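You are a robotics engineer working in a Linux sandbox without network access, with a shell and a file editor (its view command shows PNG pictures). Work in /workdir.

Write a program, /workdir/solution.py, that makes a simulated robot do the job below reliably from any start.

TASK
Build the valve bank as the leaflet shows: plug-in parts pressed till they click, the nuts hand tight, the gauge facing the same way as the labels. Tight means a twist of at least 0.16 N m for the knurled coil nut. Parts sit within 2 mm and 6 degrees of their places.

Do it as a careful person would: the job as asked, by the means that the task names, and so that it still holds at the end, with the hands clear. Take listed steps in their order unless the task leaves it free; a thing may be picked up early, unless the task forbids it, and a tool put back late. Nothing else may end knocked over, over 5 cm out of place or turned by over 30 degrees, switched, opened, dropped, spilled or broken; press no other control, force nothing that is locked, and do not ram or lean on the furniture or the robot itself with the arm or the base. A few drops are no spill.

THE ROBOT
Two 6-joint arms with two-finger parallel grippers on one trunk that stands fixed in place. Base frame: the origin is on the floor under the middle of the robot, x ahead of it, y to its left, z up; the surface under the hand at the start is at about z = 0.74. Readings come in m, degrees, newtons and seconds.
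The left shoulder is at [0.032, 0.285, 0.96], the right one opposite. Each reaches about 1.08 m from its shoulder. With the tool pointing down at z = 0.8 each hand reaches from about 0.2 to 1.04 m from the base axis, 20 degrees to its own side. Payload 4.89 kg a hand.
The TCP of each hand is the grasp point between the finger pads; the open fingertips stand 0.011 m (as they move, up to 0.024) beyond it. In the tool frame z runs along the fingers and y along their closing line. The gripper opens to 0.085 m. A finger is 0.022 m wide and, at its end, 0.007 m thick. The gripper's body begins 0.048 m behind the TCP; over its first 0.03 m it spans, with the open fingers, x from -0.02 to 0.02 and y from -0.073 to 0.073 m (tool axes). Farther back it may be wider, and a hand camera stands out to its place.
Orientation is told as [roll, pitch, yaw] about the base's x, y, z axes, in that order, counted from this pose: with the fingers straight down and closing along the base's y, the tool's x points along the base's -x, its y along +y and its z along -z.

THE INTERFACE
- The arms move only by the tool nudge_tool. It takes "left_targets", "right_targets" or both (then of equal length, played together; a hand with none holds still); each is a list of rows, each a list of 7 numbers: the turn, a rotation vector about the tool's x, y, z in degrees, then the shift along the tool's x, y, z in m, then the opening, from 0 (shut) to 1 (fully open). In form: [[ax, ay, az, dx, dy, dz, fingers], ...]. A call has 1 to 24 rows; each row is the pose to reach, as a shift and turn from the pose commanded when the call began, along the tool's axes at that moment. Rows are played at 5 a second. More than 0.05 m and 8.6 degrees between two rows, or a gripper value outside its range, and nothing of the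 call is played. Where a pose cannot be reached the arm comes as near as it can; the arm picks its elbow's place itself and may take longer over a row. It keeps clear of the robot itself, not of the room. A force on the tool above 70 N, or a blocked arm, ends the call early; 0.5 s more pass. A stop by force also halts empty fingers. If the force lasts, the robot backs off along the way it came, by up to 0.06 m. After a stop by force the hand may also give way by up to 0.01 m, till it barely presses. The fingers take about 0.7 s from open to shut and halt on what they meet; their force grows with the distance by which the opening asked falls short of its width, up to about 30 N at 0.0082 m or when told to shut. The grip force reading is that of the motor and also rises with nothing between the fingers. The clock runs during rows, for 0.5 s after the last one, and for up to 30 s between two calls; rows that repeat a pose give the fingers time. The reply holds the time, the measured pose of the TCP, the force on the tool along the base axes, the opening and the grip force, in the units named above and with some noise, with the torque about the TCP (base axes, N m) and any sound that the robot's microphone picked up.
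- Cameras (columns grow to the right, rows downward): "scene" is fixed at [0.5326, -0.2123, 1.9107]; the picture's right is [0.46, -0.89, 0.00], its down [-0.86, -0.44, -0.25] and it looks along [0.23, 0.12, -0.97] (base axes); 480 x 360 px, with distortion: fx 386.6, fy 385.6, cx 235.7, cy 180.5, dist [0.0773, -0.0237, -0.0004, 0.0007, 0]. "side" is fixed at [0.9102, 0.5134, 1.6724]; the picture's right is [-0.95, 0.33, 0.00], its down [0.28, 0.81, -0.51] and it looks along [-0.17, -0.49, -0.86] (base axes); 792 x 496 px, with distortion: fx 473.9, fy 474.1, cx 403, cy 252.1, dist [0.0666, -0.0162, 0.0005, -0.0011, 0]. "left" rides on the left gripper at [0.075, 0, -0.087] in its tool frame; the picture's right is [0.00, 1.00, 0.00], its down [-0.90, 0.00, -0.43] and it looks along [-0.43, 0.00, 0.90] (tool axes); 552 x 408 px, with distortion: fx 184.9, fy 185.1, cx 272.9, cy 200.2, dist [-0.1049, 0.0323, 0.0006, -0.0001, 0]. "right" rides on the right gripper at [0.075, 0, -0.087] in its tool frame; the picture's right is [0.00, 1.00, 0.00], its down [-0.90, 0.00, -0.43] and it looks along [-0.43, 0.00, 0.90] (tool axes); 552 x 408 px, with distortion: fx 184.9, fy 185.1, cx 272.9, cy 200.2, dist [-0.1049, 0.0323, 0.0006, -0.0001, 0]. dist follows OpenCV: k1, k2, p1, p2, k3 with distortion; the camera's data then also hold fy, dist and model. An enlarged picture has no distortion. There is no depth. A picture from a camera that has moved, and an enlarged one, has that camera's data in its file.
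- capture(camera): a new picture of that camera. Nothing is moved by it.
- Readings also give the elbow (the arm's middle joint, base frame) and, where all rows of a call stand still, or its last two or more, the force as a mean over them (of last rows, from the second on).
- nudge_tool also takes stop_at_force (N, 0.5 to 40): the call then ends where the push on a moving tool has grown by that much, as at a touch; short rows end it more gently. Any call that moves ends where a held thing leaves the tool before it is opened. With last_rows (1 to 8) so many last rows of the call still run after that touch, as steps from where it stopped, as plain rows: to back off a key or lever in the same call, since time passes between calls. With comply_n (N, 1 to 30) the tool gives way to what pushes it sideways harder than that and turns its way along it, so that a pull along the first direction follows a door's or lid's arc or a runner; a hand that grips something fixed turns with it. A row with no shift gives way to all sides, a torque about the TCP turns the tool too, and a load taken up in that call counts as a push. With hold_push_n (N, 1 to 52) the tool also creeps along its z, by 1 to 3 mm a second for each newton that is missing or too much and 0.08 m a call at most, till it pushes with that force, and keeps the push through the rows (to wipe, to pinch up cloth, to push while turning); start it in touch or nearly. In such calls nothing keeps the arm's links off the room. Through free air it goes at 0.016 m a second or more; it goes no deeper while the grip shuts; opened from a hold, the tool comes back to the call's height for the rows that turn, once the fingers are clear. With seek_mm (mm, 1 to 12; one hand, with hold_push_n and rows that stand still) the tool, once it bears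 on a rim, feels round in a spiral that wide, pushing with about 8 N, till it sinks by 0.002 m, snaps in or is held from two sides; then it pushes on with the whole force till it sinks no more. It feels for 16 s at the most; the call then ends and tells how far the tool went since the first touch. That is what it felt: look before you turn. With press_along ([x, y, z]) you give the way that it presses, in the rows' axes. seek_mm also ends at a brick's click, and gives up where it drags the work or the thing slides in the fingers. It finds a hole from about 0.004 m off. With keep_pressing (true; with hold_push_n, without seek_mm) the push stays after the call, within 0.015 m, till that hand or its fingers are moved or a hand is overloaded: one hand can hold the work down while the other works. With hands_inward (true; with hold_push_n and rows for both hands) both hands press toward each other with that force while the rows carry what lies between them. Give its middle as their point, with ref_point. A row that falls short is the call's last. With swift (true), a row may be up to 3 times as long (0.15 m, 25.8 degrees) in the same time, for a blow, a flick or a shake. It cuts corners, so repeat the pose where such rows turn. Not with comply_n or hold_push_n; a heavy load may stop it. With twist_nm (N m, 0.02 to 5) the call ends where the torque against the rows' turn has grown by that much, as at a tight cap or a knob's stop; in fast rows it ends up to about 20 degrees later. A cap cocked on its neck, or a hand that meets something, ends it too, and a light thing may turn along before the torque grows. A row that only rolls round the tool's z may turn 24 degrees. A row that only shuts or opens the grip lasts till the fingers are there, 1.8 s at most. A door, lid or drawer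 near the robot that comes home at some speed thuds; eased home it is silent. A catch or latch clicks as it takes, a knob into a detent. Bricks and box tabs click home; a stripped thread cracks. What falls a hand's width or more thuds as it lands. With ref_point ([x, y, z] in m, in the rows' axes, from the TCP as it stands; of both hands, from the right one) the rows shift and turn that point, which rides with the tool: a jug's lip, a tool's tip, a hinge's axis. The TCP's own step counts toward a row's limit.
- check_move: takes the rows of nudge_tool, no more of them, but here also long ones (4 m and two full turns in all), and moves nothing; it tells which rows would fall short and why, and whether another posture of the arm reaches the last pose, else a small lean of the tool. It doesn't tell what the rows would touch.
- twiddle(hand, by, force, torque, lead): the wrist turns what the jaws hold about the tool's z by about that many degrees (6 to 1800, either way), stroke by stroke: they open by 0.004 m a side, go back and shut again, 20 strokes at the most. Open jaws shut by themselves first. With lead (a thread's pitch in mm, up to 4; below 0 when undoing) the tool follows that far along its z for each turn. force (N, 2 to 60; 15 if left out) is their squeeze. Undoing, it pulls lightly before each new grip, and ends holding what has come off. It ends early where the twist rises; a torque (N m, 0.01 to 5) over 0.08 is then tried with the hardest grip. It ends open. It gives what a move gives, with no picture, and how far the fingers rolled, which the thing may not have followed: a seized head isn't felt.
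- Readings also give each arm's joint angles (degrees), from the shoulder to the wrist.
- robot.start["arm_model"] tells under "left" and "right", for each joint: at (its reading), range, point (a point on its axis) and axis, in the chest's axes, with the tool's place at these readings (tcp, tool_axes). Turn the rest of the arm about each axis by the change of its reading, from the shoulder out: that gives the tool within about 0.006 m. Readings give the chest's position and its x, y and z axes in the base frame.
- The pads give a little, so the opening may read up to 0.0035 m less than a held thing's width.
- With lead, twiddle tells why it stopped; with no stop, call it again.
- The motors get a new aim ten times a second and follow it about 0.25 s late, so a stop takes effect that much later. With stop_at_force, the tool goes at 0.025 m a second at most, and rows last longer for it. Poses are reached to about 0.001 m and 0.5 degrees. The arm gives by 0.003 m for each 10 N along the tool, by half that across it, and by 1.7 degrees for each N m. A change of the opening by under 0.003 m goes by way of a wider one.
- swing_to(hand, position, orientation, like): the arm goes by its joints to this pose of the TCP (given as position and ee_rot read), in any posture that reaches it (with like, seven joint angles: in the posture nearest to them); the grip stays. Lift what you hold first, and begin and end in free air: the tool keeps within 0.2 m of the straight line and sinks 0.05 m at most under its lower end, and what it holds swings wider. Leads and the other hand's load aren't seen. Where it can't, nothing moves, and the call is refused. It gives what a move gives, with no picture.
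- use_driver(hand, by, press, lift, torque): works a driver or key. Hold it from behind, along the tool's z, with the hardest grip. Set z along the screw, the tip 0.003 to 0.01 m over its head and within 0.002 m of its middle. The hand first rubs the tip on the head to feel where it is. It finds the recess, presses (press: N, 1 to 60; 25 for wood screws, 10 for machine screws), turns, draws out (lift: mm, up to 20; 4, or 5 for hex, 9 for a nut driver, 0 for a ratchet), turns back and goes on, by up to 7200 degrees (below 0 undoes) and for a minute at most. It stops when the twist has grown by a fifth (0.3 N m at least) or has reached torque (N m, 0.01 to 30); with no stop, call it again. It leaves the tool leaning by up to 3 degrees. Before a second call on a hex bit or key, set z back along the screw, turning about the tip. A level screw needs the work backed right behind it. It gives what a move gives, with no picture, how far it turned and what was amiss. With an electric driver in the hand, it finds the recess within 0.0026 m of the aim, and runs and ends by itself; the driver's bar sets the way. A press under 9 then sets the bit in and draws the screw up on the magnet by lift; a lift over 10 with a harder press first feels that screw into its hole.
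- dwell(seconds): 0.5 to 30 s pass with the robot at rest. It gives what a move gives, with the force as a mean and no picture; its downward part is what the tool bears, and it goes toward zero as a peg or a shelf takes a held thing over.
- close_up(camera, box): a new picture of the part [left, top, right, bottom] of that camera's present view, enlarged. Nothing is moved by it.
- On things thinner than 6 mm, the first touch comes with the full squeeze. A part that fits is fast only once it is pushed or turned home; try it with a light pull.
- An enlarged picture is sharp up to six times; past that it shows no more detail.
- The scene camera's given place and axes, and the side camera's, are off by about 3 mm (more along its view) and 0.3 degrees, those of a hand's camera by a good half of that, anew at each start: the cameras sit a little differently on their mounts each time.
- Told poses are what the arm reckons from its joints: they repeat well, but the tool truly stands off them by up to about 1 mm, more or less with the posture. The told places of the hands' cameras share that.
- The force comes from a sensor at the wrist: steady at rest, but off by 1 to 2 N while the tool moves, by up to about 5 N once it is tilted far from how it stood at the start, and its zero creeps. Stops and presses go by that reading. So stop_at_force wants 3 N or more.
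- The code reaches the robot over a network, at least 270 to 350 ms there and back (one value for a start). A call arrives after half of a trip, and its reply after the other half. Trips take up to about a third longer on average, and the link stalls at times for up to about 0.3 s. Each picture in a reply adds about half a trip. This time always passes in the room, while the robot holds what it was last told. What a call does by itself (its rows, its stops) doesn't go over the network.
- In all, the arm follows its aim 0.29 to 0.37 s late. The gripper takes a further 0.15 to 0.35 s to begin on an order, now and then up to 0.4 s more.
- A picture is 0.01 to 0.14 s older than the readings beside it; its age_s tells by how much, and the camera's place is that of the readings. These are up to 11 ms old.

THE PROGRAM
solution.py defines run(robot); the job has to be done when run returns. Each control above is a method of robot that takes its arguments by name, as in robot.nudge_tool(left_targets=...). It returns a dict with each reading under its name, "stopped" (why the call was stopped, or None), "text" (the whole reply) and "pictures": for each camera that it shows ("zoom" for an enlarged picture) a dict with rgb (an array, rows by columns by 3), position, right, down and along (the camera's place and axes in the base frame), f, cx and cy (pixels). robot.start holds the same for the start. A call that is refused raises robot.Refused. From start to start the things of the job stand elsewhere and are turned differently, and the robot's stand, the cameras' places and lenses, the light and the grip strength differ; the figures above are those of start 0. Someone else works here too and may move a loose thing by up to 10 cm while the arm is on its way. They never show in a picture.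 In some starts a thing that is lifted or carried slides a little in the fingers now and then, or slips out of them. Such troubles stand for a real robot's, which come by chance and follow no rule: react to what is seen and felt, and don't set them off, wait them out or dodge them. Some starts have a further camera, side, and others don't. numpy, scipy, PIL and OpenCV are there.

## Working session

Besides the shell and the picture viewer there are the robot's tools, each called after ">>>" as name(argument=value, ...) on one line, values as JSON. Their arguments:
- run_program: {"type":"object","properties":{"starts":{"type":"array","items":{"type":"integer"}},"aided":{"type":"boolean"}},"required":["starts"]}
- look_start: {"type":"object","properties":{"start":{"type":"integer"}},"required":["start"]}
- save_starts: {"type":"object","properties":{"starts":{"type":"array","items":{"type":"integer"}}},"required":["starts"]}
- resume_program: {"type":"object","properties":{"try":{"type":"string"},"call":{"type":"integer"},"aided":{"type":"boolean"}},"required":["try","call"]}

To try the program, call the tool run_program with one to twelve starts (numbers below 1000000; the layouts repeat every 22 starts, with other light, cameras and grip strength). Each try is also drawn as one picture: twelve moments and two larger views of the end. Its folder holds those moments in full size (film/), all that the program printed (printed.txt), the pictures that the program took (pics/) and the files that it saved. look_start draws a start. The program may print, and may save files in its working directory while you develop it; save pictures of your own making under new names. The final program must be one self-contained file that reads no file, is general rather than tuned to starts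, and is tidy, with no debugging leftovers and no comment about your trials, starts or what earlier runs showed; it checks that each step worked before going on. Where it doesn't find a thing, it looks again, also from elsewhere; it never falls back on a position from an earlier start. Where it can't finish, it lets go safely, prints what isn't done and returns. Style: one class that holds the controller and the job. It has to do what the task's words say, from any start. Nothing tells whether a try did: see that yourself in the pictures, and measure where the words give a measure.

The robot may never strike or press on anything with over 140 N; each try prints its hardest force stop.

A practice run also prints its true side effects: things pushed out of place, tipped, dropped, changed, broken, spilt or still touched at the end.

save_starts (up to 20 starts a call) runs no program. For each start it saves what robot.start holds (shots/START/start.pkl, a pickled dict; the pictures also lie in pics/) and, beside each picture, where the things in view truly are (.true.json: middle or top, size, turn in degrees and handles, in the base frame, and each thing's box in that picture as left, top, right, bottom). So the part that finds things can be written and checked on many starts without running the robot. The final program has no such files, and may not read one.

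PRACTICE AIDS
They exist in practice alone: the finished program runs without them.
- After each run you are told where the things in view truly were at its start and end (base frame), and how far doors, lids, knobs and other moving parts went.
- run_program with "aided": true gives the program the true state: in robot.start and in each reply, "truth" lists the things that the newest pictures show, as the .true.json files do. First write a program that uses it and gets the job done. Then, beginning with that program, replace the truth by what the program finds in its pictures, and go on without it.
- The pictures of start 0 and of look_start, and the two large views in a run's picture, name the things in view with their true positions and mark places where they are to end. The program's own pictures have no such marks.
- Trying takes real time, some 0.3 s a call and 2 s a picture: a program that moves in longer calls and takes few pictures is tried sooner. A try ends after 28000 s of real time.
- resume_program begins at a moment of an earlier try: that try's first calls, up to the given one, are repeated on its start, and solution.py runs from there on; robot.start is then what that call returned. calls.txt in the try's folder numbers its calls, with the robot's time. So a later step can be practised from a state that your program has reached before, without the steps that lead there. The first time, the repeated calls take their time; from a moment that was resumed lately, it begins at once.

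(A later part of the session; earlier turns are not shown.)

View /workdir/v.png

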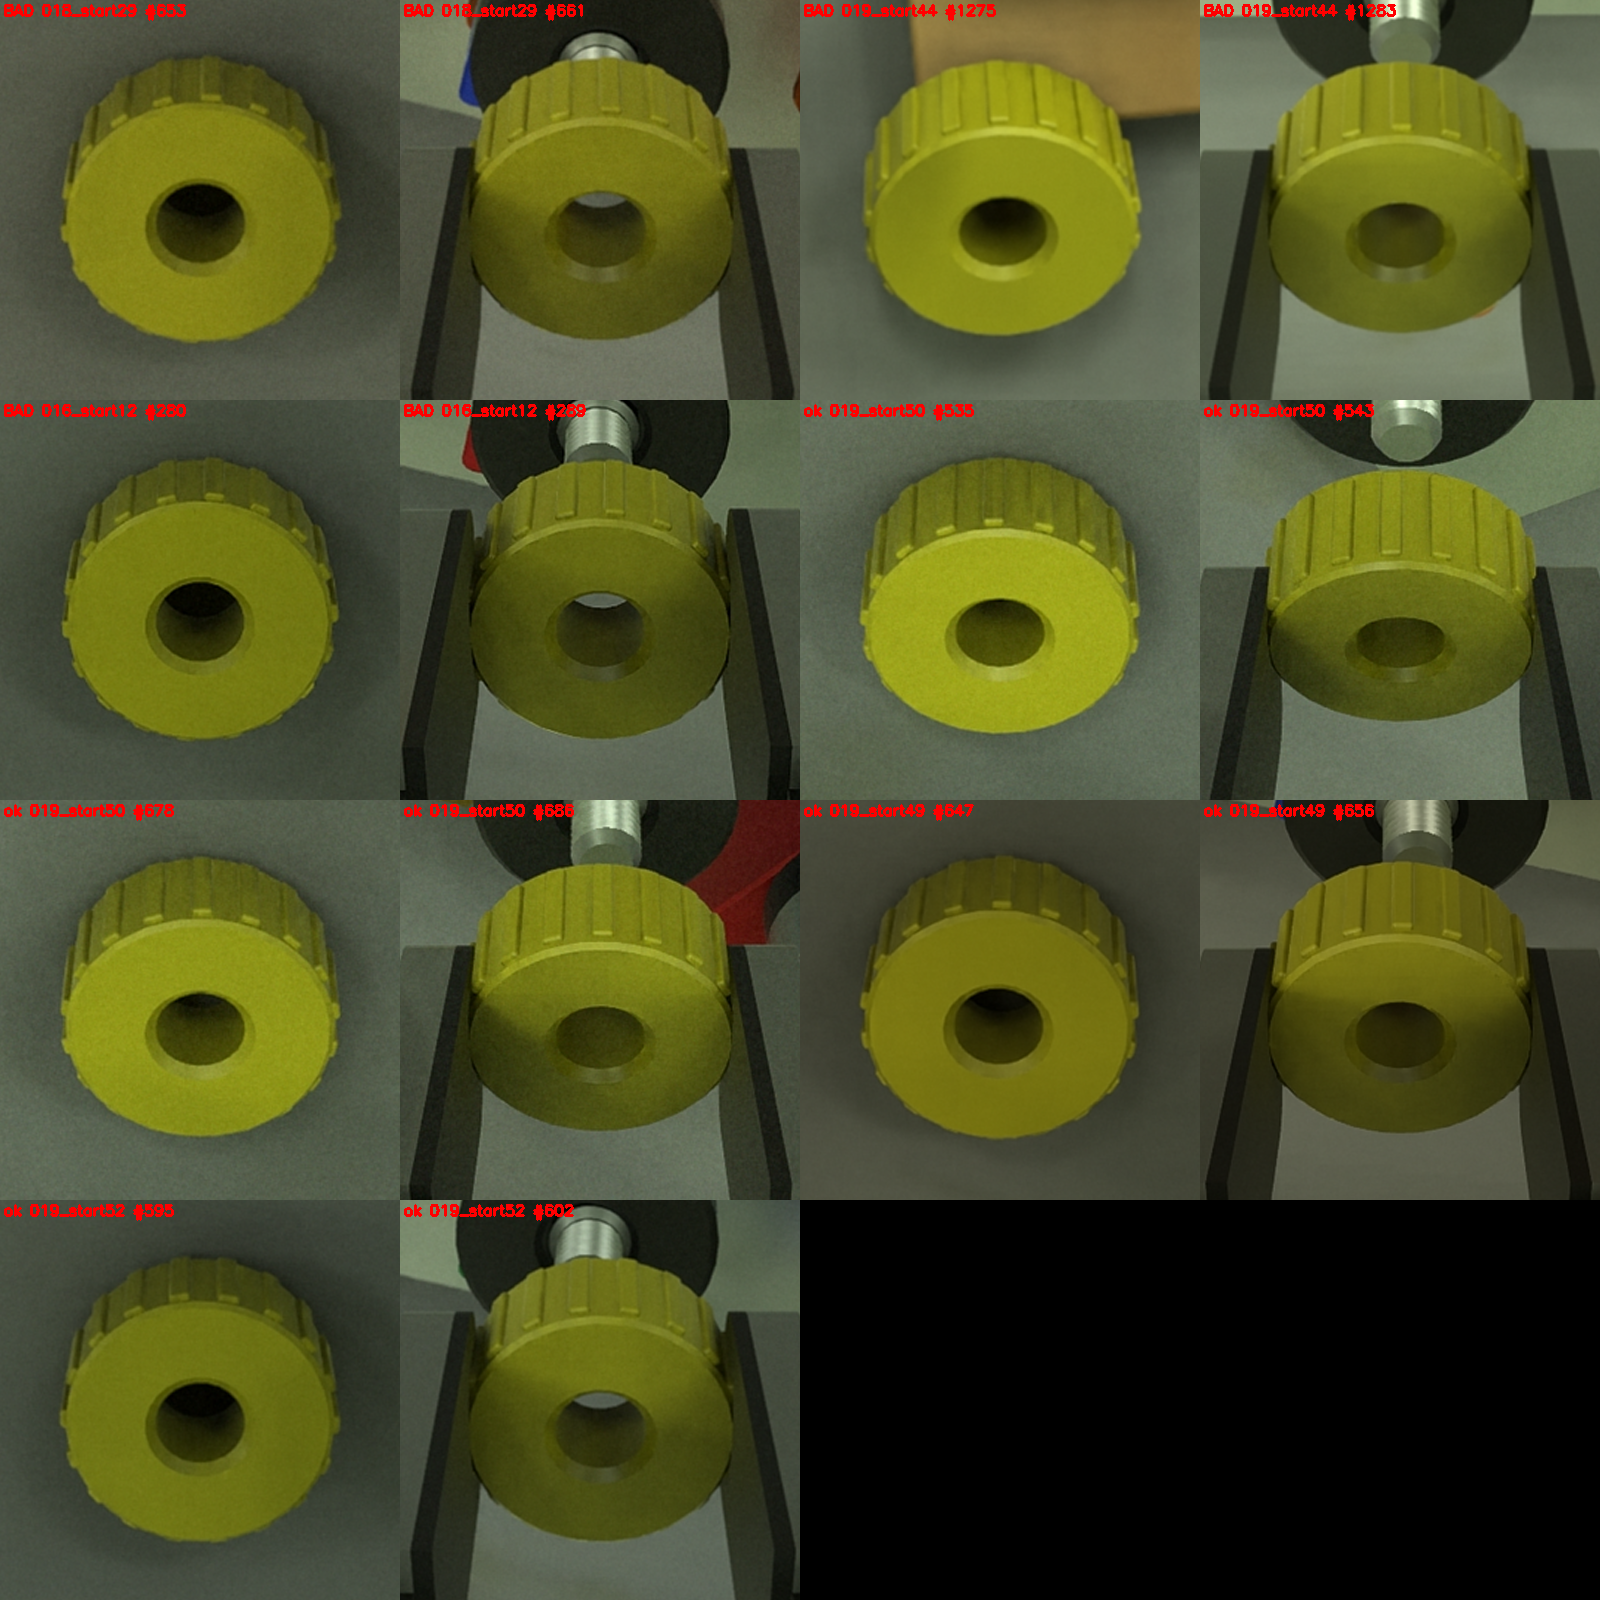

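```bash
cd /workdir && ls && wc -l src/*.py && cat src/g_job.py
```

```text
a1.py
a2.py
a3.py
a4.py
a5.py
b2.py
b3.py
b6.py
b8.py
base.py
body.py
bundle.py
cams.pkl
chaos.py
dev.py
dev_old.py
e1.py
e2.py
e3.py
e4.py
e5.py
e6.py
ev.sh
exp.py
fix.pkl
grid.py
hooks.py
lg.sh
lib.py
mk.sh
mont.py
old
om.py
parts.pkl
pics
pr.sh
res.py
rp.py
runs
s1.py
s2.py
s3.py
s4.py
s5.py
shots
solution.py
src
start0
sv.py
t1.py
t10.py
t11.py
t12.py
t13.py
t2.py
t3.py
t4.py
t5.py
t6.py
t7.py
t8.py
t9.py
util.py
v.png
v2.png
v3.png
   198 src/a_geom.py
    53 src/b_shapes.py
    72 src/c_arm.py
   140 src/c_kinds.py
   102 src/d_view.py
   347 src/e_find.py
   361 src/f_plan.py
   673 src/g_job.py
  1946 total


# ---------------------------------------------------------------- the controller and the job

PARKED = {hand: moved(DOWN, (0.45, 0.58 * side, 1.05)) for hand, side in SIDES.items()}
SURVEY = [(0.72, 0.08), (0.97, 0.08), (0.97, 0.34), (0.72, 0.34), (0.72, -0.44), (0.72, -0.18), (0.97, -0.18),
          (0.97, -0.44), (0.97, -0.66), (0.72, -0.66)]
SECOND_SURVEY = [(x, y) for row, y in enumerate((0.42, 0.2, -0.04, -0.3, -0.54, -0.74))
                 for x in (0.62, 0.84, 1.08)[::(-1) ** row]]
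SLANTS = [(0, 0), (28, 0), (0, 25), (-28, 0), (0, -30)]
TIGHT, LEAD = 0.16, 1.5 * MM


class Assembler:
    """Finds the parts with the hand cameras and fits them to the manifold one by one, checking each."""

    def __init__(self, robot):
        self.robot, self.reading, self.hand = robot, robot.start, "right"
        self.gaps, self.free_force = dict.fromkeys(SIDES, FULL_GAP), np.zeros(3)
        self.lenses = {hand: robot.start["pictures"][hand] for hand in SIDES}
        self.offsets = {hand: (camera_pose(self.lenses[hand]) @ inverse(CAMERA) - self.tool(hand))[:3, 3]
                        for hand in SIDES}
        self.mounts, self.bench = dict.fromkeys(SIDES, CAMERA), {}
        self.manifold, self.fixtures, self.area = None, [], None
        self.loose, self.load, self.fitted = [], None, 0
        self.clicks_due, self.pressed_again, self.suspects, self.failures, self.drags = 0, False, [], [], []

    # -------- moving

    def tool(self, hand=None):
        hand = hand or self.hand
        pose = shift(*self.reading[hand + "_position"])
        pose[:3, :3] = Rotation.from_euler("xyz", self.reading[hand + "_ee_rot"], degrees=True).as_matrix()
        return pose @ DOWN

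    def sense(self, name):
        return np.array(self.reading[f"{self.hand}_{name}"])

    def borne(self):
        """The force on the tool beyond what it felt when it last stood in free air."""
        return self.sense("wrist_force") - self.free_force

    def call(self, control, **arguments):
        self.reading = getattr(self.robot, control)(**arguments)
        for sound in re.findall("snap|pop", str(self.reading.get("heard"))):
            self.clicks_due = max(self.clicks_due + (1 if sound == "pop" else -1), 0)

    def play(self, poses, gaps=None, **options):
        """Takes the tool through the poses. Returns why it was stopped, if it was."""
        gaps = [self.gaps[self.hand]] * len(poses) if gaps is None else gaps
        self.gaps[self.hand] = gaps[-1]
        origins = [self.tool(), *poses]
        for first in range(0, len(poses), 24):
            steps = [inverse(origins[first]) @ pose for pose in poses[first:first + 24]]
            rows = [np.r_[rotation_between(np.eye(4), step), step[:3, 3], np.clip(gap / FULL_GAP, 0, 1)].tolist()
                    for step, gap in zip(steps, gaps[first:])]
            self.call("nudge_tool", **{self.hand + "_targets": rows}, **options)
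            if self.reading["stopped"]:
                break
        return self.reading["stopped"]

    def move(self, goal):
        self.play(straight(self.tool(), goal))

    def settle(self, goal, within=0.6 * MM):
        for _ in range(3):
            if length((self.tool() - goal)[:3, 3]) > within or length(rotation_between(self.tool(), goal)) > 0.8:
                before = self.sense("wrist_force")
                self.move(goal)
                if length(self.sense("wrist_force") - before) > 9:
                    raise Trouble("the hand meets something")

    def lower(self, goal, step, force=5, via=None):
        """Goes to the goal unless something is touched. Returns how far above the goal the tool ended."""
        corners = [self.tool(), goal] if via is None else [self.tool(), via, goal]
        self.play([pose for a, b in zip(corners, corners[1:]) for pose in straight(a, b, step)], stop_at_force=force)
        self.check_grip()
        return (self.tool() - goal)[2, 3]

    def relieve(self, force):
        """Backs off till the tool presses down with about that force at most."""
        if self.borne()[2] > force + 2:
            self.move(moved(self.tool(), Z * 0.35 * MM * (self.borne()[2] - force)))

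    def fingers(self, gap):
        self.play([self.tool()], [gap])

    def rise(self):
        start = self.tool()
        self.play(straight(start, gate(start), 0.01) + straight(gate(start), hover(start)))

    def travel(self, goal, gap=None):
        """Goes to the goal by a free way, with the fingers set to the gap if one is given."""
        maps, load = height_maps(self.things()), np.zeros((0, 3))
        if self.load:
            load = carry(self.load.pose, SHAPES[self.load.kind].skin)
        elif gap is not None and abs(gap - self.gaps[self.hand]) > MM:
            self.fingers(gap)
        for _ in range(3):
            start = self.tool()
            if length((start - goal)[:3, 3]) < 0.012 and length(rotation_between(start, goal)) < 8:
                self.settle(goal, 1.5 * MM)
                self.free_force = self.sense("wrist_force")
                return
            poses = route(maps, self.hand, start, goal, self.sense("finger_gap"), load)
            if poses is None:
                raise Trouble("there is no free way")
            stopped = self.play(poses)
            self.check_grip()
            if stopped:
                raise Trouble(stopped)
        raise Trouble("the arm falls short")

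    def use(self, hand):
        if hand != self.hand:
            self.travel(PARKED[self.hand])
            self.hand = hand

    # -------- seeing

    def seat(self, step):
        return self.manifold @ STEPS[step][1]

    def fixed(self, count=None):
        """The (shape, pose) of the fixtures and of the parts of so many steps, by default those that are fitted."""
        steps = range(self.fitted if count is None else count)
        return self.fixtures + [(SHAPES[STEPS[step][0]], self.seat(step)) for step in steps]

    def things(self, but=None):
        return self.fixed() + things_of(part for part in self.loose if part is not but)

    def on_manifold(self, part):
        middle = carry(inverse(self.manifold) @ part.pose, SHAPES[part.kind].middle)
        return (np.abs(middle[:2]) < MANIFOLD.hull.max(0)[:2]).all()

    def look(self, point, radius):
        """An enlarged picture of what lies within the radius of the point."""
        lens = self.lenses[self.hand]
        size = np.array(np.shape(lens["rgb"])[1::-1])
        local = carry(inverse(self.tool() @ CAMERA), point)
        pixel = cv2.projectPoints(local[None], np.zeros(3), np.zeros(3), np.diag([lens["f"], lens["f"], 1.0]),
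                                  np.array(lens["dist"], float))[0].ravel() + (lens["cx"], lens["cy"])
        half = np.clip(radius * lens["f"] * length(local) / local[2] ** 2 / size[1], 1 / 12, 0.49) * size
        pixel = np.clip(pixel, half, size - half)
        picture = self.robot.close_up(camera=self.hand, box=[int(edge) for edge in (*(pixel - half), *(pixel + half))])
        picture = picture["pictures"]["zoom"]
        tool = moved(camera_pose(picture) @ inverse(CAMERA), -self.offsets[self.hand])
        view = make_view(picture, tool @ self.mounts[self.hand])
        view.hand, view.tool, view.blockers = self.hand, tool, [(gripper(round(self.sense("finger_gap") / MM)), tool)]
        return view

    def look_at(self, form, pose):
        return self.look(carry(pose, form.middle), 1.2 * form.radius + 0.012)

    def locate(self, view, form, pose, spread, reaches=(22, 15, 10, 6, 4, 3, 2, 2)):
        """Fits a shape to a close view, minding what else is known to stand in the way."""
        held = [(SHAPES[self.load.kind], view.tool @ self.load.pose)] if self.load else []
        return fit(among([view], self.things() + held, form, pose), form, pose, spread, reaches=reaches)

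    def measure_mount(self):
        """How the camera truly sits on the gripper, from the open finger pads, and how well they showed."""
        view = self.look(self.tool()[:3, 3], 0.05)
        view.pose, view.eye, view.blockers = CAMERA, CAMERA[:3, 3], []
        pads, share = fit([view], shape(*pad_solids(FULL_GAP), spacing=0.5), np.eye(4), (2, 2, 2, 0.15, 0.15, 0.15),
                          reaches=(14, 10, 6, 4, 3, 2, 2))
        return inverse(pads) @ CAMERA, share

    def overlook(self, place, distance=0.33, slant=(0, 0)):
        """A wide view of the bench around the place, from above or at a slant, or None where no camera gets there."""
        point = np.array([*place[:2], TABLE])
        self.use("left" if point[1] > (-0.1 if self.hand == "left" else 0.05) else "right")
        maps = height_maps(self.things())
        for tilt in range(slant[1], 50, 5):
            pose = turn(X, slant[0]) @ turn(Y, -tilt) @ DOWN
            pose = moved(pose, point - distance * (pose @ turn(Y, -9))[:3, 2] - (pose @ CAMERA)[:3, 3])
            if reachable(self.hand, pose, 20) and route(maps, self.hand, self.tool(), pose, FULL_GAP):
                self.travel(pose, FULL_GAP)
                return self.look(point, distance / 2)
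        return None

    def views_of(self, places, distance=0.33, slants=SLANTS[:1]):
        views = [view for place in places for slant in slants if (view := self.overlook(place, distance, slant))]
        for view in views:
            view.paint = paints(view, self.bench[view.hand])
        return views

    def survey(self):
        """Calibrates the cameras and finds the fixtures and the loose parts."""
        self.use("left")
        views, mounts = [], {hand: [] for hand in SIDES}
        for place in SURVEY:
            views.append(self.overlook(place))
            mounts[self.hand].append(self.measure_mount())
        for hand in SIDES:
            best = [mount for mount, _ in sorted(mounts[hand], key=lambda found: -found[1])[:3]]
            self.mounts[hand] = min(best, key=lambda mount: sum(length((mount - other)[:3, 3]) for other in best))
            self.bench[hand] = bench_colour([view for view in views if view.hand == hand])
        for view in views:
            view.pose = view.tool @ self.mounts[view.hand]
            view.eye, view.paint = view.pose[:3, 3], paints(view, self.bench[view.hand])
        if not self.find_fixtures(views):
            views += self.views_of(SECOND_SURVEY)
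            if not self.find_fixtures(views):
                raise LookupError("the manifold or the leaflet is nowhere to be seen")
        self.loose = spot(views, self.missing(), self.fixed())
        self.area = np.array([pose[:3, 3] for _, pose in self.things()])
        self.search_widely()

    def find_fixtures(self, views):
        self.manifold = find_fixture(views, MANIFOLD, TABLE + 0.028, TABLE + 0.028, range(-60, 61, 3))
        leaflet = None if self.manifold is None else find_leaflet(views, self.manifold)
        found = [(MANIFOLD, self.manifold), (LEAFLET, leaflet)] + [
            (form, find_fixture(views, form, TABLE, TABLE + level, range(-90, 90, 6)))
            for form, level in ((RACK, 0.012), (HOLDER, 0.018))]
        self.fixtures = [(form, pose) for form, pose in found if pose is not None]
        return leaflet is not None

    def missing(self):
        """The kinds of the parts that are neither fitted nor known to lie somewhere."""
        kinds = Counter(kind for kind, _ in STEPS[self.fitted:])
        return list((kinds - Counter(part.kind for part in self.loose)).elements())

    def search(self, views):
        """Finds the loose parts in these views afresh."""
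        for number, (form, pose) in enumerate(self.fixtures):
            if form is RACK or form is HOLDER:
                self.fixtures[number] = form, follow_fixture(views, form, pose)
        known = self.loose
        self.loose = [part for part in known if not any(length(view.eye - part.pose[:3, 3]) < 0.42
                                                        for view in showing(views, SHAPES[part.kind], part.pose))]
        self.loose += spot(views, self.missing(), self.things(), known)

    def search_widely(self):
        """Looks over the whole bench, and again from elsewhere, while a part is missing."""
        for places, distance in ((SURVEY, 0.33), (SECOND_SURVEY, 0.3)):
            if self.missing():
                self.search(self.views_of(places, distance))

    def take_stock(self):
        """Looks from all sides at the place where something went wrong, and at where the hand had been before."""
        *earlier, last = self.suspects or [self.tool()[:3, 3]]
        earlier = [place for place in earlier[:1] if length((place - last)[:2]) > 0.08]
        self.search(self.views_of([last], 0.29, SLANTS) + self.views_of(earlier))
        self.search_widely()

    # -------- taking and setting down

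    def check_grip(self):
        width = self.load.grip.width if self.load else 0
        if self.sense("finger_gap") < min(width - 6 * MM, 0.6 * width + 2 * MM):
            kind, self.load = self.load.kind, None
            self.suspects.append(self.tool()[:3, 3])
            raise Trouble(f"the {kind} has slipped out of the fingers")

    def examine(self, part):
        """Measures the part from close by. Returns its pose, or raises Trouble if it isn't there."""
        form, starts = SHAPES[part.kind], [part.pose]
        view = self.look_at(form, part.pose)
        if KINDS[part.kind].symmetry == 60 and part.pose[2, 2] > 0.9 and not part.examined:
            starts = [part.pose @ turn(Z, yaw) for yaw in range(-30, 30, 10)]
        spread = (3, 3, 2, 4, 4, 5) if part.tumbled else (4, 4, 1, 0, 0, 5)
        pose, share = best_of(self.locate(view, form, start, spread) for start in starts)
        if share < 0.45 or share < 0.7 and length((pose - part.pose)[:3, 3]) > 3 * MM:
            raise Trouble(f"the {part.kind} isn't where it was")
        if part.kind == "blanking block" and not part.examined and shows_other_face(view, pose):
            pose = flipped(part.kind, pose)
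        part.examined = True
        return pose

    def take(self, move):
        """Picks up the part of a move. Returns False if it lies otherwise than planned for."""
        part, grip = move.part, move.grip
        part.pose, self.suspects = move.source, [move.source[:3, 3]]
        self.use(move.hand)
        self.travel(hover(part.pose @ grip.pose), grip.width + 2 * move.taking)
        planned, part.pose = part.pose, self.examine(part)
< truncated lines 353-460 >
...ken_at[:2, 3], low]) for place in places]
        for goal in goals:
            if reachable(self.hand, np.array([goal, hover(goal)])).all() and goal[2, 2] < -0.5:
                if tier := best_fit(maps, self.hand, [moved(goal, 3 * MM * Z)], load.grip.width):
                    self.suspects = [self.suspects[-1], (goal @ load.pose)[:3, 3]]
                    self.travel(moved(goal, HOVER * Z))
                    self.lower(moved(goal, -5 * MM * Z), 2.2 * MM, 3)
                    return self.let_go(tier.slack)
        self.travel(hover(load.taken_at))
        self.lower(load.taken_at, 2 * MM, 3)
        self.let_go(3 * MM)

    # -------- fitting

    def align(self, step):
        """The manifold's pose as it shows from where the hand is now."""
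        view = self.look(self.seat(step)[:3, 3] * [1, 1, 0] + Z * (self.manifold[2, 3] + 0.01), 0.075)
        starts = [self.manifold @ shift(x * MM, y * MM) for x, y in ((0, 0), (-1, -1), (-1, 1), (1, -1), (1, 1))]
        manifold, share = best_of(self.locate(view, MANIFOLD, start, (1, 1, 1, 0.1, 0.1, 0.15), (4, 3, 2, 2))
                                  for start in starts)
        return manifold if share > 0.6 else self.manifold

    def feel_down(self, goal, step, home):
        """Lowers the held part, giving way to what guides it sideways, till it is home or gets no farther.

        Returns the height above the goal at which it ended.
        """
        above = before = np.inf
        while above > home and not before - above < MM:
            before, above = above, self.lower(goal, step, 4)
            goal = moved(goal, ((self.tool() - goal)[:3, 3] + 0.15 * MM * self.borne()) * [1, 1, 0])
        return above

    def enter(self, step, move):
        """Brings the held part into its hole or onto its pins. Returns the tool's height for the seat."""
        kind, place = self.load.kind, inverse(self.manifold) @ move.target.pose
        entry = KINDS[kind].entry - (move.target.pose - self.seat(step))[2, 3]
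        home = entry - 1.5 * MM if KINDS[kind].clicks or kind == "nut" else 2.5 * MM
        for attempt in range(3):
            self.bring(self.manifold @ place, entry + 0.016)
            goal = self.align(step) @ place @ inverse(self.load.pose)
            if self.lower(moved(goal, (entry + 3 * MM) * Z), 5 * MM) > 3 * MM:
                raise Trouble(f"something is in the way of the {kind}")
            self.settle(moved(goal, (entry + 3 * MM) * Z))
            self.free_force = self.sense("wrist_force")
            above = self.feel_down(goal, 3 * MM if kind == "coil" else 1.2 * MM, home)
            if above > home and attempt and kind != "gasket":
                self.play([self.tool()] * 3, hold_push_n=8, seek_mm=4, press_along=(-Z @ goal[:3, :3]).tolist())
                self.check_grip()
                above = (self.tool() - goal)[2, 3]
            if above < home or self.held_fast():
                return goal[2, 3]
            self.move(moved(self.tool(), (entry + 0.016 - (self.tool() - goal)[2, 3]) * Z))
        raise Trouble(f"the {kind} doesn't go in")

    def press(self, lowest):
        """Presses down in small steps till the part clicks, or the force or the tool's height forbids more."""
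        for _ in range(16):
            if self.clicks_due and self.borne()[2] < 24 and self.tool()[2, 3] > lowest:
                self.play([moved(self.tool(), -1.5 * MM * Z)] * 3)

    def press_on_top(self, step):
        """Presses a part that stands in its place home with the fingertips."""
        height, gap = KINDS[STEPS[step][0]].top
        maps = height_maps([thing for thing in self.things() if not np.array_equal(thing[1], self.seat(step))])
        choices = grips([X, Y], gap, height * Z, 0, LEANS[:4], aside=9)
        hand, poses, _ = easiest(maps, [[self.seat(step) @ grip.pose] for grip in choices], gap * MM)
        self.use(hand)
        self.travel(moved(poses[0], HOVER * Z), gap * MM)
        goal = self.align(step) @ inverse(self.manifold) @ poses[0]
        self.settle(moved(goal, HOVER * Z))
        self.lower(moved(goal, -2 * MM * Z), 2 * MM, 4)
        self.press(goal[2, 3] - 5 * MM)
        self.rise()

    def height_in_seat(self, step, pose):
        """How far above this pose the step's part stands, as seen from where the hand is."""
        kind, form = STEPS[step][0], SHAPES[STEPS[step][0]]
        pose = self.align(step) @ inverse(self.manifold) @ pose
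        view = self.look_at(form, pose)
        for height in np.arange(0, KINDS[kind].entry + 2 * MM, 3 * MM):
            seen, share = self.locate(view, form, moved(pose, height * Z), (0.6, 0.6, 0.8, 0.5, 0.5, 2), (5, 4, 3, 2, 2))
            if share > 0.58 and length(rotation_between(pose, seen)) < 4:
                return (seen - pose)[2, 3]
        raise Trouble(f"the {kind} isn't in its place")

    def twist_about(self, pose):
        return (self.sense("ft_torque") + np.cross((self.tool() - pose)[:3, 3], self.sense("wrist_force")))[2]

    def screw_down(self, step):
        """Turns the nut down stroke by stroke till it takes more than the twist asked for."""
        seat = self.seat(step)
        hand, poses, slack = widest_stroke(height_maps(self.fixed(step) + things_of(self.loose)), seat)
        self.use(hand)
        self.travel(moved(poses[0], 0.025 * Z), NUT_WIDTH + 2 * slack)
        correction = self.align(step) @ inverse(self.manifold)
        poses = [moved(correction @ pose, Z * (MM + LEAD * ROW_TURN / 360 * (len(poses) - number)))
                 for number, pose in enumerate(poses)]
        if self.lower(poses[0], 4 * MM) > 2 * MM:
            raise Trouble("the fingers touch something on the way to the nut")

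        def reached():
            return np.argmin([length(rotation_between(self.tool(), pose)) for pose in poses[:-1]])

        options, twists = dict(hold_push_n=3, press_along=(-Z @ poses[0][:3, :3]).tolist()), [0]
        for _ in range(int(3200 / ROW_TURN / (len(poses) - 1)) + 6):
            self.settle(poses[0], 0.8 * MM)
            self.fingers(0)
            if abs(self.sense("finger_gap") - NUT_WIDTH) > 4 * MM:
                raise Trouble("the nut isn't between the fingers")
            firm = "torque" in str(self.play(poses[1:], **options))
            if firm:  # The wrist swings back after such a stop, and the nut must not be left with a turn that way.
                self.play(poses[reached() + 1:][:4])
            twist = self.twist_about(seat)
            self.fingers(NUT_WIDTH + 2 * slack)
            twists.append(max(twist - self.twist_about(seat), 1.3 * TIGHT * firm))
            if min(twists[-2:]) > 1.25 * TIGHT or min(twists[-6:]) > 0.65 * TIGHT and max(twists[-6:]) > TIGHT:
                return self.rise()
            self.play(poses[reached()::-1])
            options = dict(twist_nm=1.3 * TIGHT)
        raise Trouble("the nut doesn't get tight")

    def install(self, step, move):
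        self.suspects.append(self.seat(step)[:3, 3])
        height = self.enter(step, move)
        if KINDS[self.load.kind].clicks:
            self.press(height - 2 * MM)
        if self.load.kind == "nut":
            self.relieve(2)
            start, axis = self.tool(), (self.tool() @ self.load.pose)[:3, 3]
            self.play([turned(start, -Z * angle, axis) for angle in np.arange(7.5, 91, 7.5)],
                      hold_push_n=3, press_along=(-Z @ start[:3, :3]).tolist())
        self.let_go(move.leaving)
        self.pressed_again = False
        self.secure(step, self.seat(step))

    def secure(self, step, pose, in_sight=True):
        """Finishes a part that stands at its seat and makes sure that it sits there and that all around is latched."""
        kind, self.fitted = STEPS[step][0], step + 1
        try:
            if kind == "nut":
                self.screw_down(step)
            elif not in_sight:
                self.press_on_top(step)
            for attempt in range(3):
                if self.height_in_seat(step, pose) < 1.4 * MM:
                    break
                if attempt == 2:
                    raise Trouble(f"the {kind} doesn't go home")
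                self.press_on_top(step)
            for other in topmost(step)[:3]:
                if self.clicks_due:
                    self.press_on_top(other)
        except (Trouble, self.robot.Refused):
            self.fitted = step
            self.loose.append(loose_part(kind, pose, tumbled=True))
            raise

    # -------- the job

    def plan_for(self, part, goals, things, spare=True):
        maps, tools = height_maps(things), {hand: self.tool(hand) for hand in SIDES}
        between = stopovers(part, free_places(maps, self.area), self.seat(len(STEPS) - 1))
        attempt = partial(plan, maps, part, goals, between, tools, self.failures)
        return attempt() or (attempt(spare=True) if spare else None)

    def shift_aside(self, part):
        """Sets a part down where it is in no one's way and the finished bank isn't in its way."""
        places = free_places(height_maps(self.fixed(len(STEPS)) + things_of(self.loose)), self.area)
        goals = stopovers(part, places)
        move = self.plan_for(part, goals, self.things(but=part)) if goals else None
        if move and self.take(move):
            self.set_down(move)
        return move is not None

    def hemmed_in(self, kind):
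        """A part of another kind that lies on the manifold, or one that the bank would fence in by its step."""
        for part in self.loose:
            if not part.accessible and length((part.pose - self.manifold)[:2, 3]) < 0.3:
                step = max(number for number, (other, _) in enumerate(STEPS) if other == part.kind)
                things = self.fixed(step) + things_of(other for other in self.loose if other.kind in dict(STEPS[step + 1:]))
                if (part.kind != kind if self.on_manifold(part)
                        else not self.plan_for(part, seatings(part.kind, self.seat(step)), things, spare=False)):
                    return part
                part.accessible = True
        return None

    def advance(self, step):
        """Makes one move toward the step."""
        kind = STEPS[step][0]
        if all(part.kind != kind for part in self.loose):
            self.search_widely()
        parts = [part for part in self.loose if part.kind == kind]
        if not parts:
            raise LookupError(f"no {kind} is to be seen")
        for part in parts:
            pose = stands_at(part, self.seat(step))
            if pose is not None and (kind == "nut" or not self.pressed_again):
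                self.loose = [other for other in self.loose if other is not part]
                self.pressed_again, self.suspects = True, [pose[:3, 3]]
                return self.secure(step, pose, in_sight=False)
        if hemmed := self.hemmed_in(kind):
            if self.shift_aside(hemmed):
                return
            hemmed.accessible = True
        parts = [part for part in parts if self.on_manifold(part)] or parts
        goals = seatings(kind, self.seat(step))
        moves = [self.plan_for(part, goals, self.things(but=part)) for part in parts]
        move = min(filter(None, moves), key=lambda move: move.cost, default=None)
        if move is None:
            self.make_room(parts[0], goals)
        elif self.take(move):
            finish = partial(self.install, step) if move.target.seat else self.set_down
            finish(move)

    def make_room(self, part, goals):
        """Moves a neighbour out of the way of a part that the fingers can't get round, or else the part itself."""
        def distance(other):
            return length(carry(other.pose, SHAPES[other.kind].middle) - carry(part.pose, SHAPES[part.kind].middle))

        near = [other for other in sorted(self.loose, key=distance) if 0 < distance(other) < 0.15]
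        rest = self.fixed() + things_of(other for other in self.loose if distance(other) >= 0.15)
        if not (near and self.plan_for(part, goals, rest) and any(map(self.shift_aside, near))):
            self.drag(part)

    def drag(self, part):
        """Draws a part out of a tight spot with the fingertips pressed lightly on its top."""
        middle = carry(part.pose, SHAPES[part.kind].middle)
        self.suspects, found = [middle], plan_drag(self.things(but=part), part, self.drags)
        if found is None:
            raise Trouble(f"the hands can't get at the {part.kind}")
        hand, poses, way = found
        self.drags.append((middle, way))
        self.use(hand)
        self.travel(hover(poses[0]), 0)
        if self.lower(moved(poses[0], -4 * MM * Z), 2 * MM, 3, gate(poses[0])) > 9 * MM:
            raise Trouble(f"the fingers touch something on the way to the {part.kind}")
        self.move(moved(self.tool(), Z * 0.3 * MM * (self.borne()[2] - 6)))
        self.play([moved(self.tool(), (pose - poses[0])[:3, 3]) for pose in poses[1:]], stop_at_force=12)
        self.rise()
        self.suspects = [middle + way]
        self.take_stock()

    def withdraw(self):
        """Frees the hand: what it holds is put back unless it is fast, and it leaves upward."""
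        if self.load and self.held_fast():
            self.let_go(4 * MM)
        elif self.load:
            self.move(moved(self.tool(), 0.015 * Z))
            self.put_back()
        elif self.tool()[2, 3] < TABLE + 0.16:
            self.fingers(self.sense("finger_gap") + 6 * MM * (self.sense("gripper_force") > 5))
            self.rise()

    def complete(self, step):
        """Works at a step till it is done, taking stock after each mishap."""
        kind, shaken = STEPS[step][0], False
        self.clicks_due, self.pressed_again, self.failures = int(KINDS[kind].clicks), False, []
        for _ in range(30):
            try:
                if shaken:
                    self.withdraw()
                    self.take_stock()
                    shaken = False
                self.advance(step)
            except (Trouble, self.robot.Refused) as trouble:
                print(f"Step {step + 1}, {kind}: {trouble}")
                self.failures.append((self.hand, self.tool()))
                shaken = True
            if self.fitted > step or len(self.failures) > 10:
                break
        if self.fitted <= step:
            raise LookupError(f"the {kind} can't be fitted")

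    def run(self):
        try:
            self.survey()
            for step in range(len(STEPS)):
                self.complete(step)
        except (LookupError, Trouble, self.robot.Refused) as trouble:
            print(f"Stopped: {trouble}")
        for finish in (self.withdraw, lambda: self.travel(PARKED[self.hand])):
            with suppress(Trouble, self.robot.Refused):
                finish()
        undone = [kind for kind, _ in STEPS[self.fitted:]]
        print("Not done: " + ", ".join(undone) if undone else "The valve bank is built.")


def run(robot):
    Assembler(robot).run()
```

```bash
cd /workdir && sed -n 255,375p src/g_job.py
```

```text
    def examine(self, part):
        """Measures the part from close by. Returns its pose, or raises Trouble if it isn't there."""
        form, starts = SHAPES[part.kind], [part.pose]
        view = self.look_at(form, part.pose)
        if KINDS[part.kind].symmetry == 60 and part.pose[2, 2] > 0.9 and not part.examined:
            starts = [part.pose @ turn(Z, yaw) for yaw in range(-30, 30, 10)]
        spread = (3, 3, 2, 4, 4, 5) if part.tumbled else (4, 4, 1, 0, 0, 5)
        pose, share = best_of(self.locate(view, form, start, spread) for start in starts)
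        if share < 0.45 or share < 0.7 and length((pose - part.pose)[:3, 3]) > 3 * MM:
            raise Trouble(f"the {part.kind} isn't where it was")
        if part.kind == "blanking block" and not part.examined and shows_other_face(view, pose):
            pose = flipped(part.kind, pose)
        part.examined = True
        return pose

    def take(self, move):
        """Picks up the part of a move. Returns False if it lies otherwise than planned for."""
        part, grip = move.part, move.grip
        part.pose, self.suspects = move.source, [move.source[:3, 3]]
        self.use(move.hand)
        self.travel(hover(part.pose @ grip.pose), grip.width + 2 * move.taking)
        planned, part.pose = part.pose, self.examine(part)
        if length((part.pose - planned)[:3, 3]) > 3 * MM or length(rotation_between(planned, part.pose)) > 4:
            before, now = (carry(pose, SHAPES[part.kind].hull)[:, 2].min() for pose in (planned, part.pose))
            part.pose = moved(part.pose, Z * (before - now) * (abs(before - now) < 2.5 * MM))
            return False
        goal = part.pose @ shift(z=-grip.sink) @ grip.pose
        self.settle(hover(goal), 1.5 * MM)
        if self.lower(goal, 5 * MM, 6, gate(goal)) > 2.5 * MM + grip.sink:
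            raise Trouble(f"the fingers touch something on the way to the {part.kind}")
        if self.reading["stopped"]:
            self.relieve(-1)
        else:
            self.settle(goal, 0.9 * MM)
        planned, part.pose = part.pose, self.examine(part)
        if length(np.cross(((part.pose - planned) @ grip.centre)[:3, 3], goal[:3, 1])) > 3.5 * MM:
            raise Trouble(f"the {part.kind} has moved between the fingers")
        self.fingers(0)
        if not -4.5 * MM < self.sense("finger_gap") - grip.width < 2.5 * MM:
            raise Trouble(f"the fingers haven't closed on the {part.kind} as they should")
        pose = squared(inverse(self.tool()) @ part.pose, grip)
        self.loose = [other for other in self.loose if other is not part]
        lay_well = abs(part.pose[2, 2]) > 0.9 and not part.tumbled and not self.on_manifold(part)
        self.load = Record(kind=part.kind, grip=grip, pose=pose, shown=pose, share=0.7, taken_at=self.tool(),
                           homes=[part.pose] if lay_well else [])
        self.load.shown, self.load.share = self.follow_slip(0 if part.tumbled else 0.014)
        self.rise()
        self.check_grip()
        return True

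    def follow_slip(self, least=0.004):
        """Compares how the part shows in the fingers with how it did, and allows for a slip of over so many radians.

        Returns its pose in the tool frame as it shows now, and how well it shows.
        """
        load, form = self.load, SHAPES[self.load.kind]
        view = self.look_at(form, self.tool() @ load.pose)

        def seen(guess):
            pose, found = fit([view], form, view.tool @ guess, (1.5, 0.3, 1.5, 0.3, 3, 0.3), view.tool,
                              (16, 11, 8, 6, 4, 3, 2, 2))
            return inverse(view.tool) @ pose, found

        shown, share = seen(load.shown)
        if share < 0.8 * load.share:
            pivot = carry(load.pose, load.grip.centre[:3, 3])
            guesses = [moved(turned(load.shown, Y * angle, pivot), (x * MM, 0, z * MM))
                       for angle, x, z in product((-12, 0, 12), (-4, 0, 4), (-3, 0, 3, 6))]
            shown, share = best_of(map(seen, [shown] + guesses))
        if share < 0.6 * load.share:
            load.homes = []
            raise Trouble(f"the {load.kind} has slipped far in the fingers")
        now, first = (unit(carry(view.tool @ pose, form.hull) - view.eye) for pose in (shown, load.shown))
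        if length(now - first).mean() > least:
            load.pose, load.shown = shown @ inverse(load.shown) @ load.pose, shown
        return shown, share

    def has_room(self, maps, tool):
        return reachable(self.hand, tool, 7) and hand_clear(maps, tool, self.load.grip.width, 1)

    def bring(self, pose, height):
        """Brings the held part to that height above the pose, allowing for any slip on the way."""
        self.travel(moved(pose @ inverse(self.load.pose), height * Z))
        self.follow_slip()
        if not self.has_room(height_maps(self.things()), moved(pose @ inverse(self.load.pose), 2 * MM * Z)):
            raise Trouble(f"the {self.load.kind} has slipped so that the hand has no room")

    def held_fast(self):
        """Whether the held part resists a light pull."""
        before = min(self.borne()[2], 0)
        for _ in range(4):
            self.move(moved(self.tool(), 1.5 * MM * Z))
            self.check_grip()
            if self.borne()[2] < before - 3:
                self.move(moved(self.tool(), -2.5 * MM * Z))
                return True
        return False

    def let_go(self, slack):
        self.relieve(4)
        gap, self.load = self.load.grip.width + 2 * slack, None
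        self.fingers(gap)
        self.rise()

    def set_down(self, move):
        part = loose_part(self.load.kind, move.target.pose, move.target.tumbled)
        self.suspects.append(part.pose[:3, 3])
        if self.on_manifold(part):
            self.enter(len(STEPS) - 1, move)
        else:
            self.bring(part.pose, HOVER)
            goal = part.pose @ inverse(self.load.pose)
            self.settle(moved(goal, HOVER * Z), MM)
            if self.lower(moved(goal, 4 * MM * Z), 5 * MM) > 3 * MM:
                raise Trouble(f"something is in the way where the {part.kind} was to be set down")
            self.lower(moved(goal, -4 * MM * Z), MM, 3)
            part.pose = moved(part.pose, (self.tool() - goal)[:3, 3] * [1, 1, 0])
        self.let_go(move.leaving)
        part.accessible = True
        self.loose.append(part)
```

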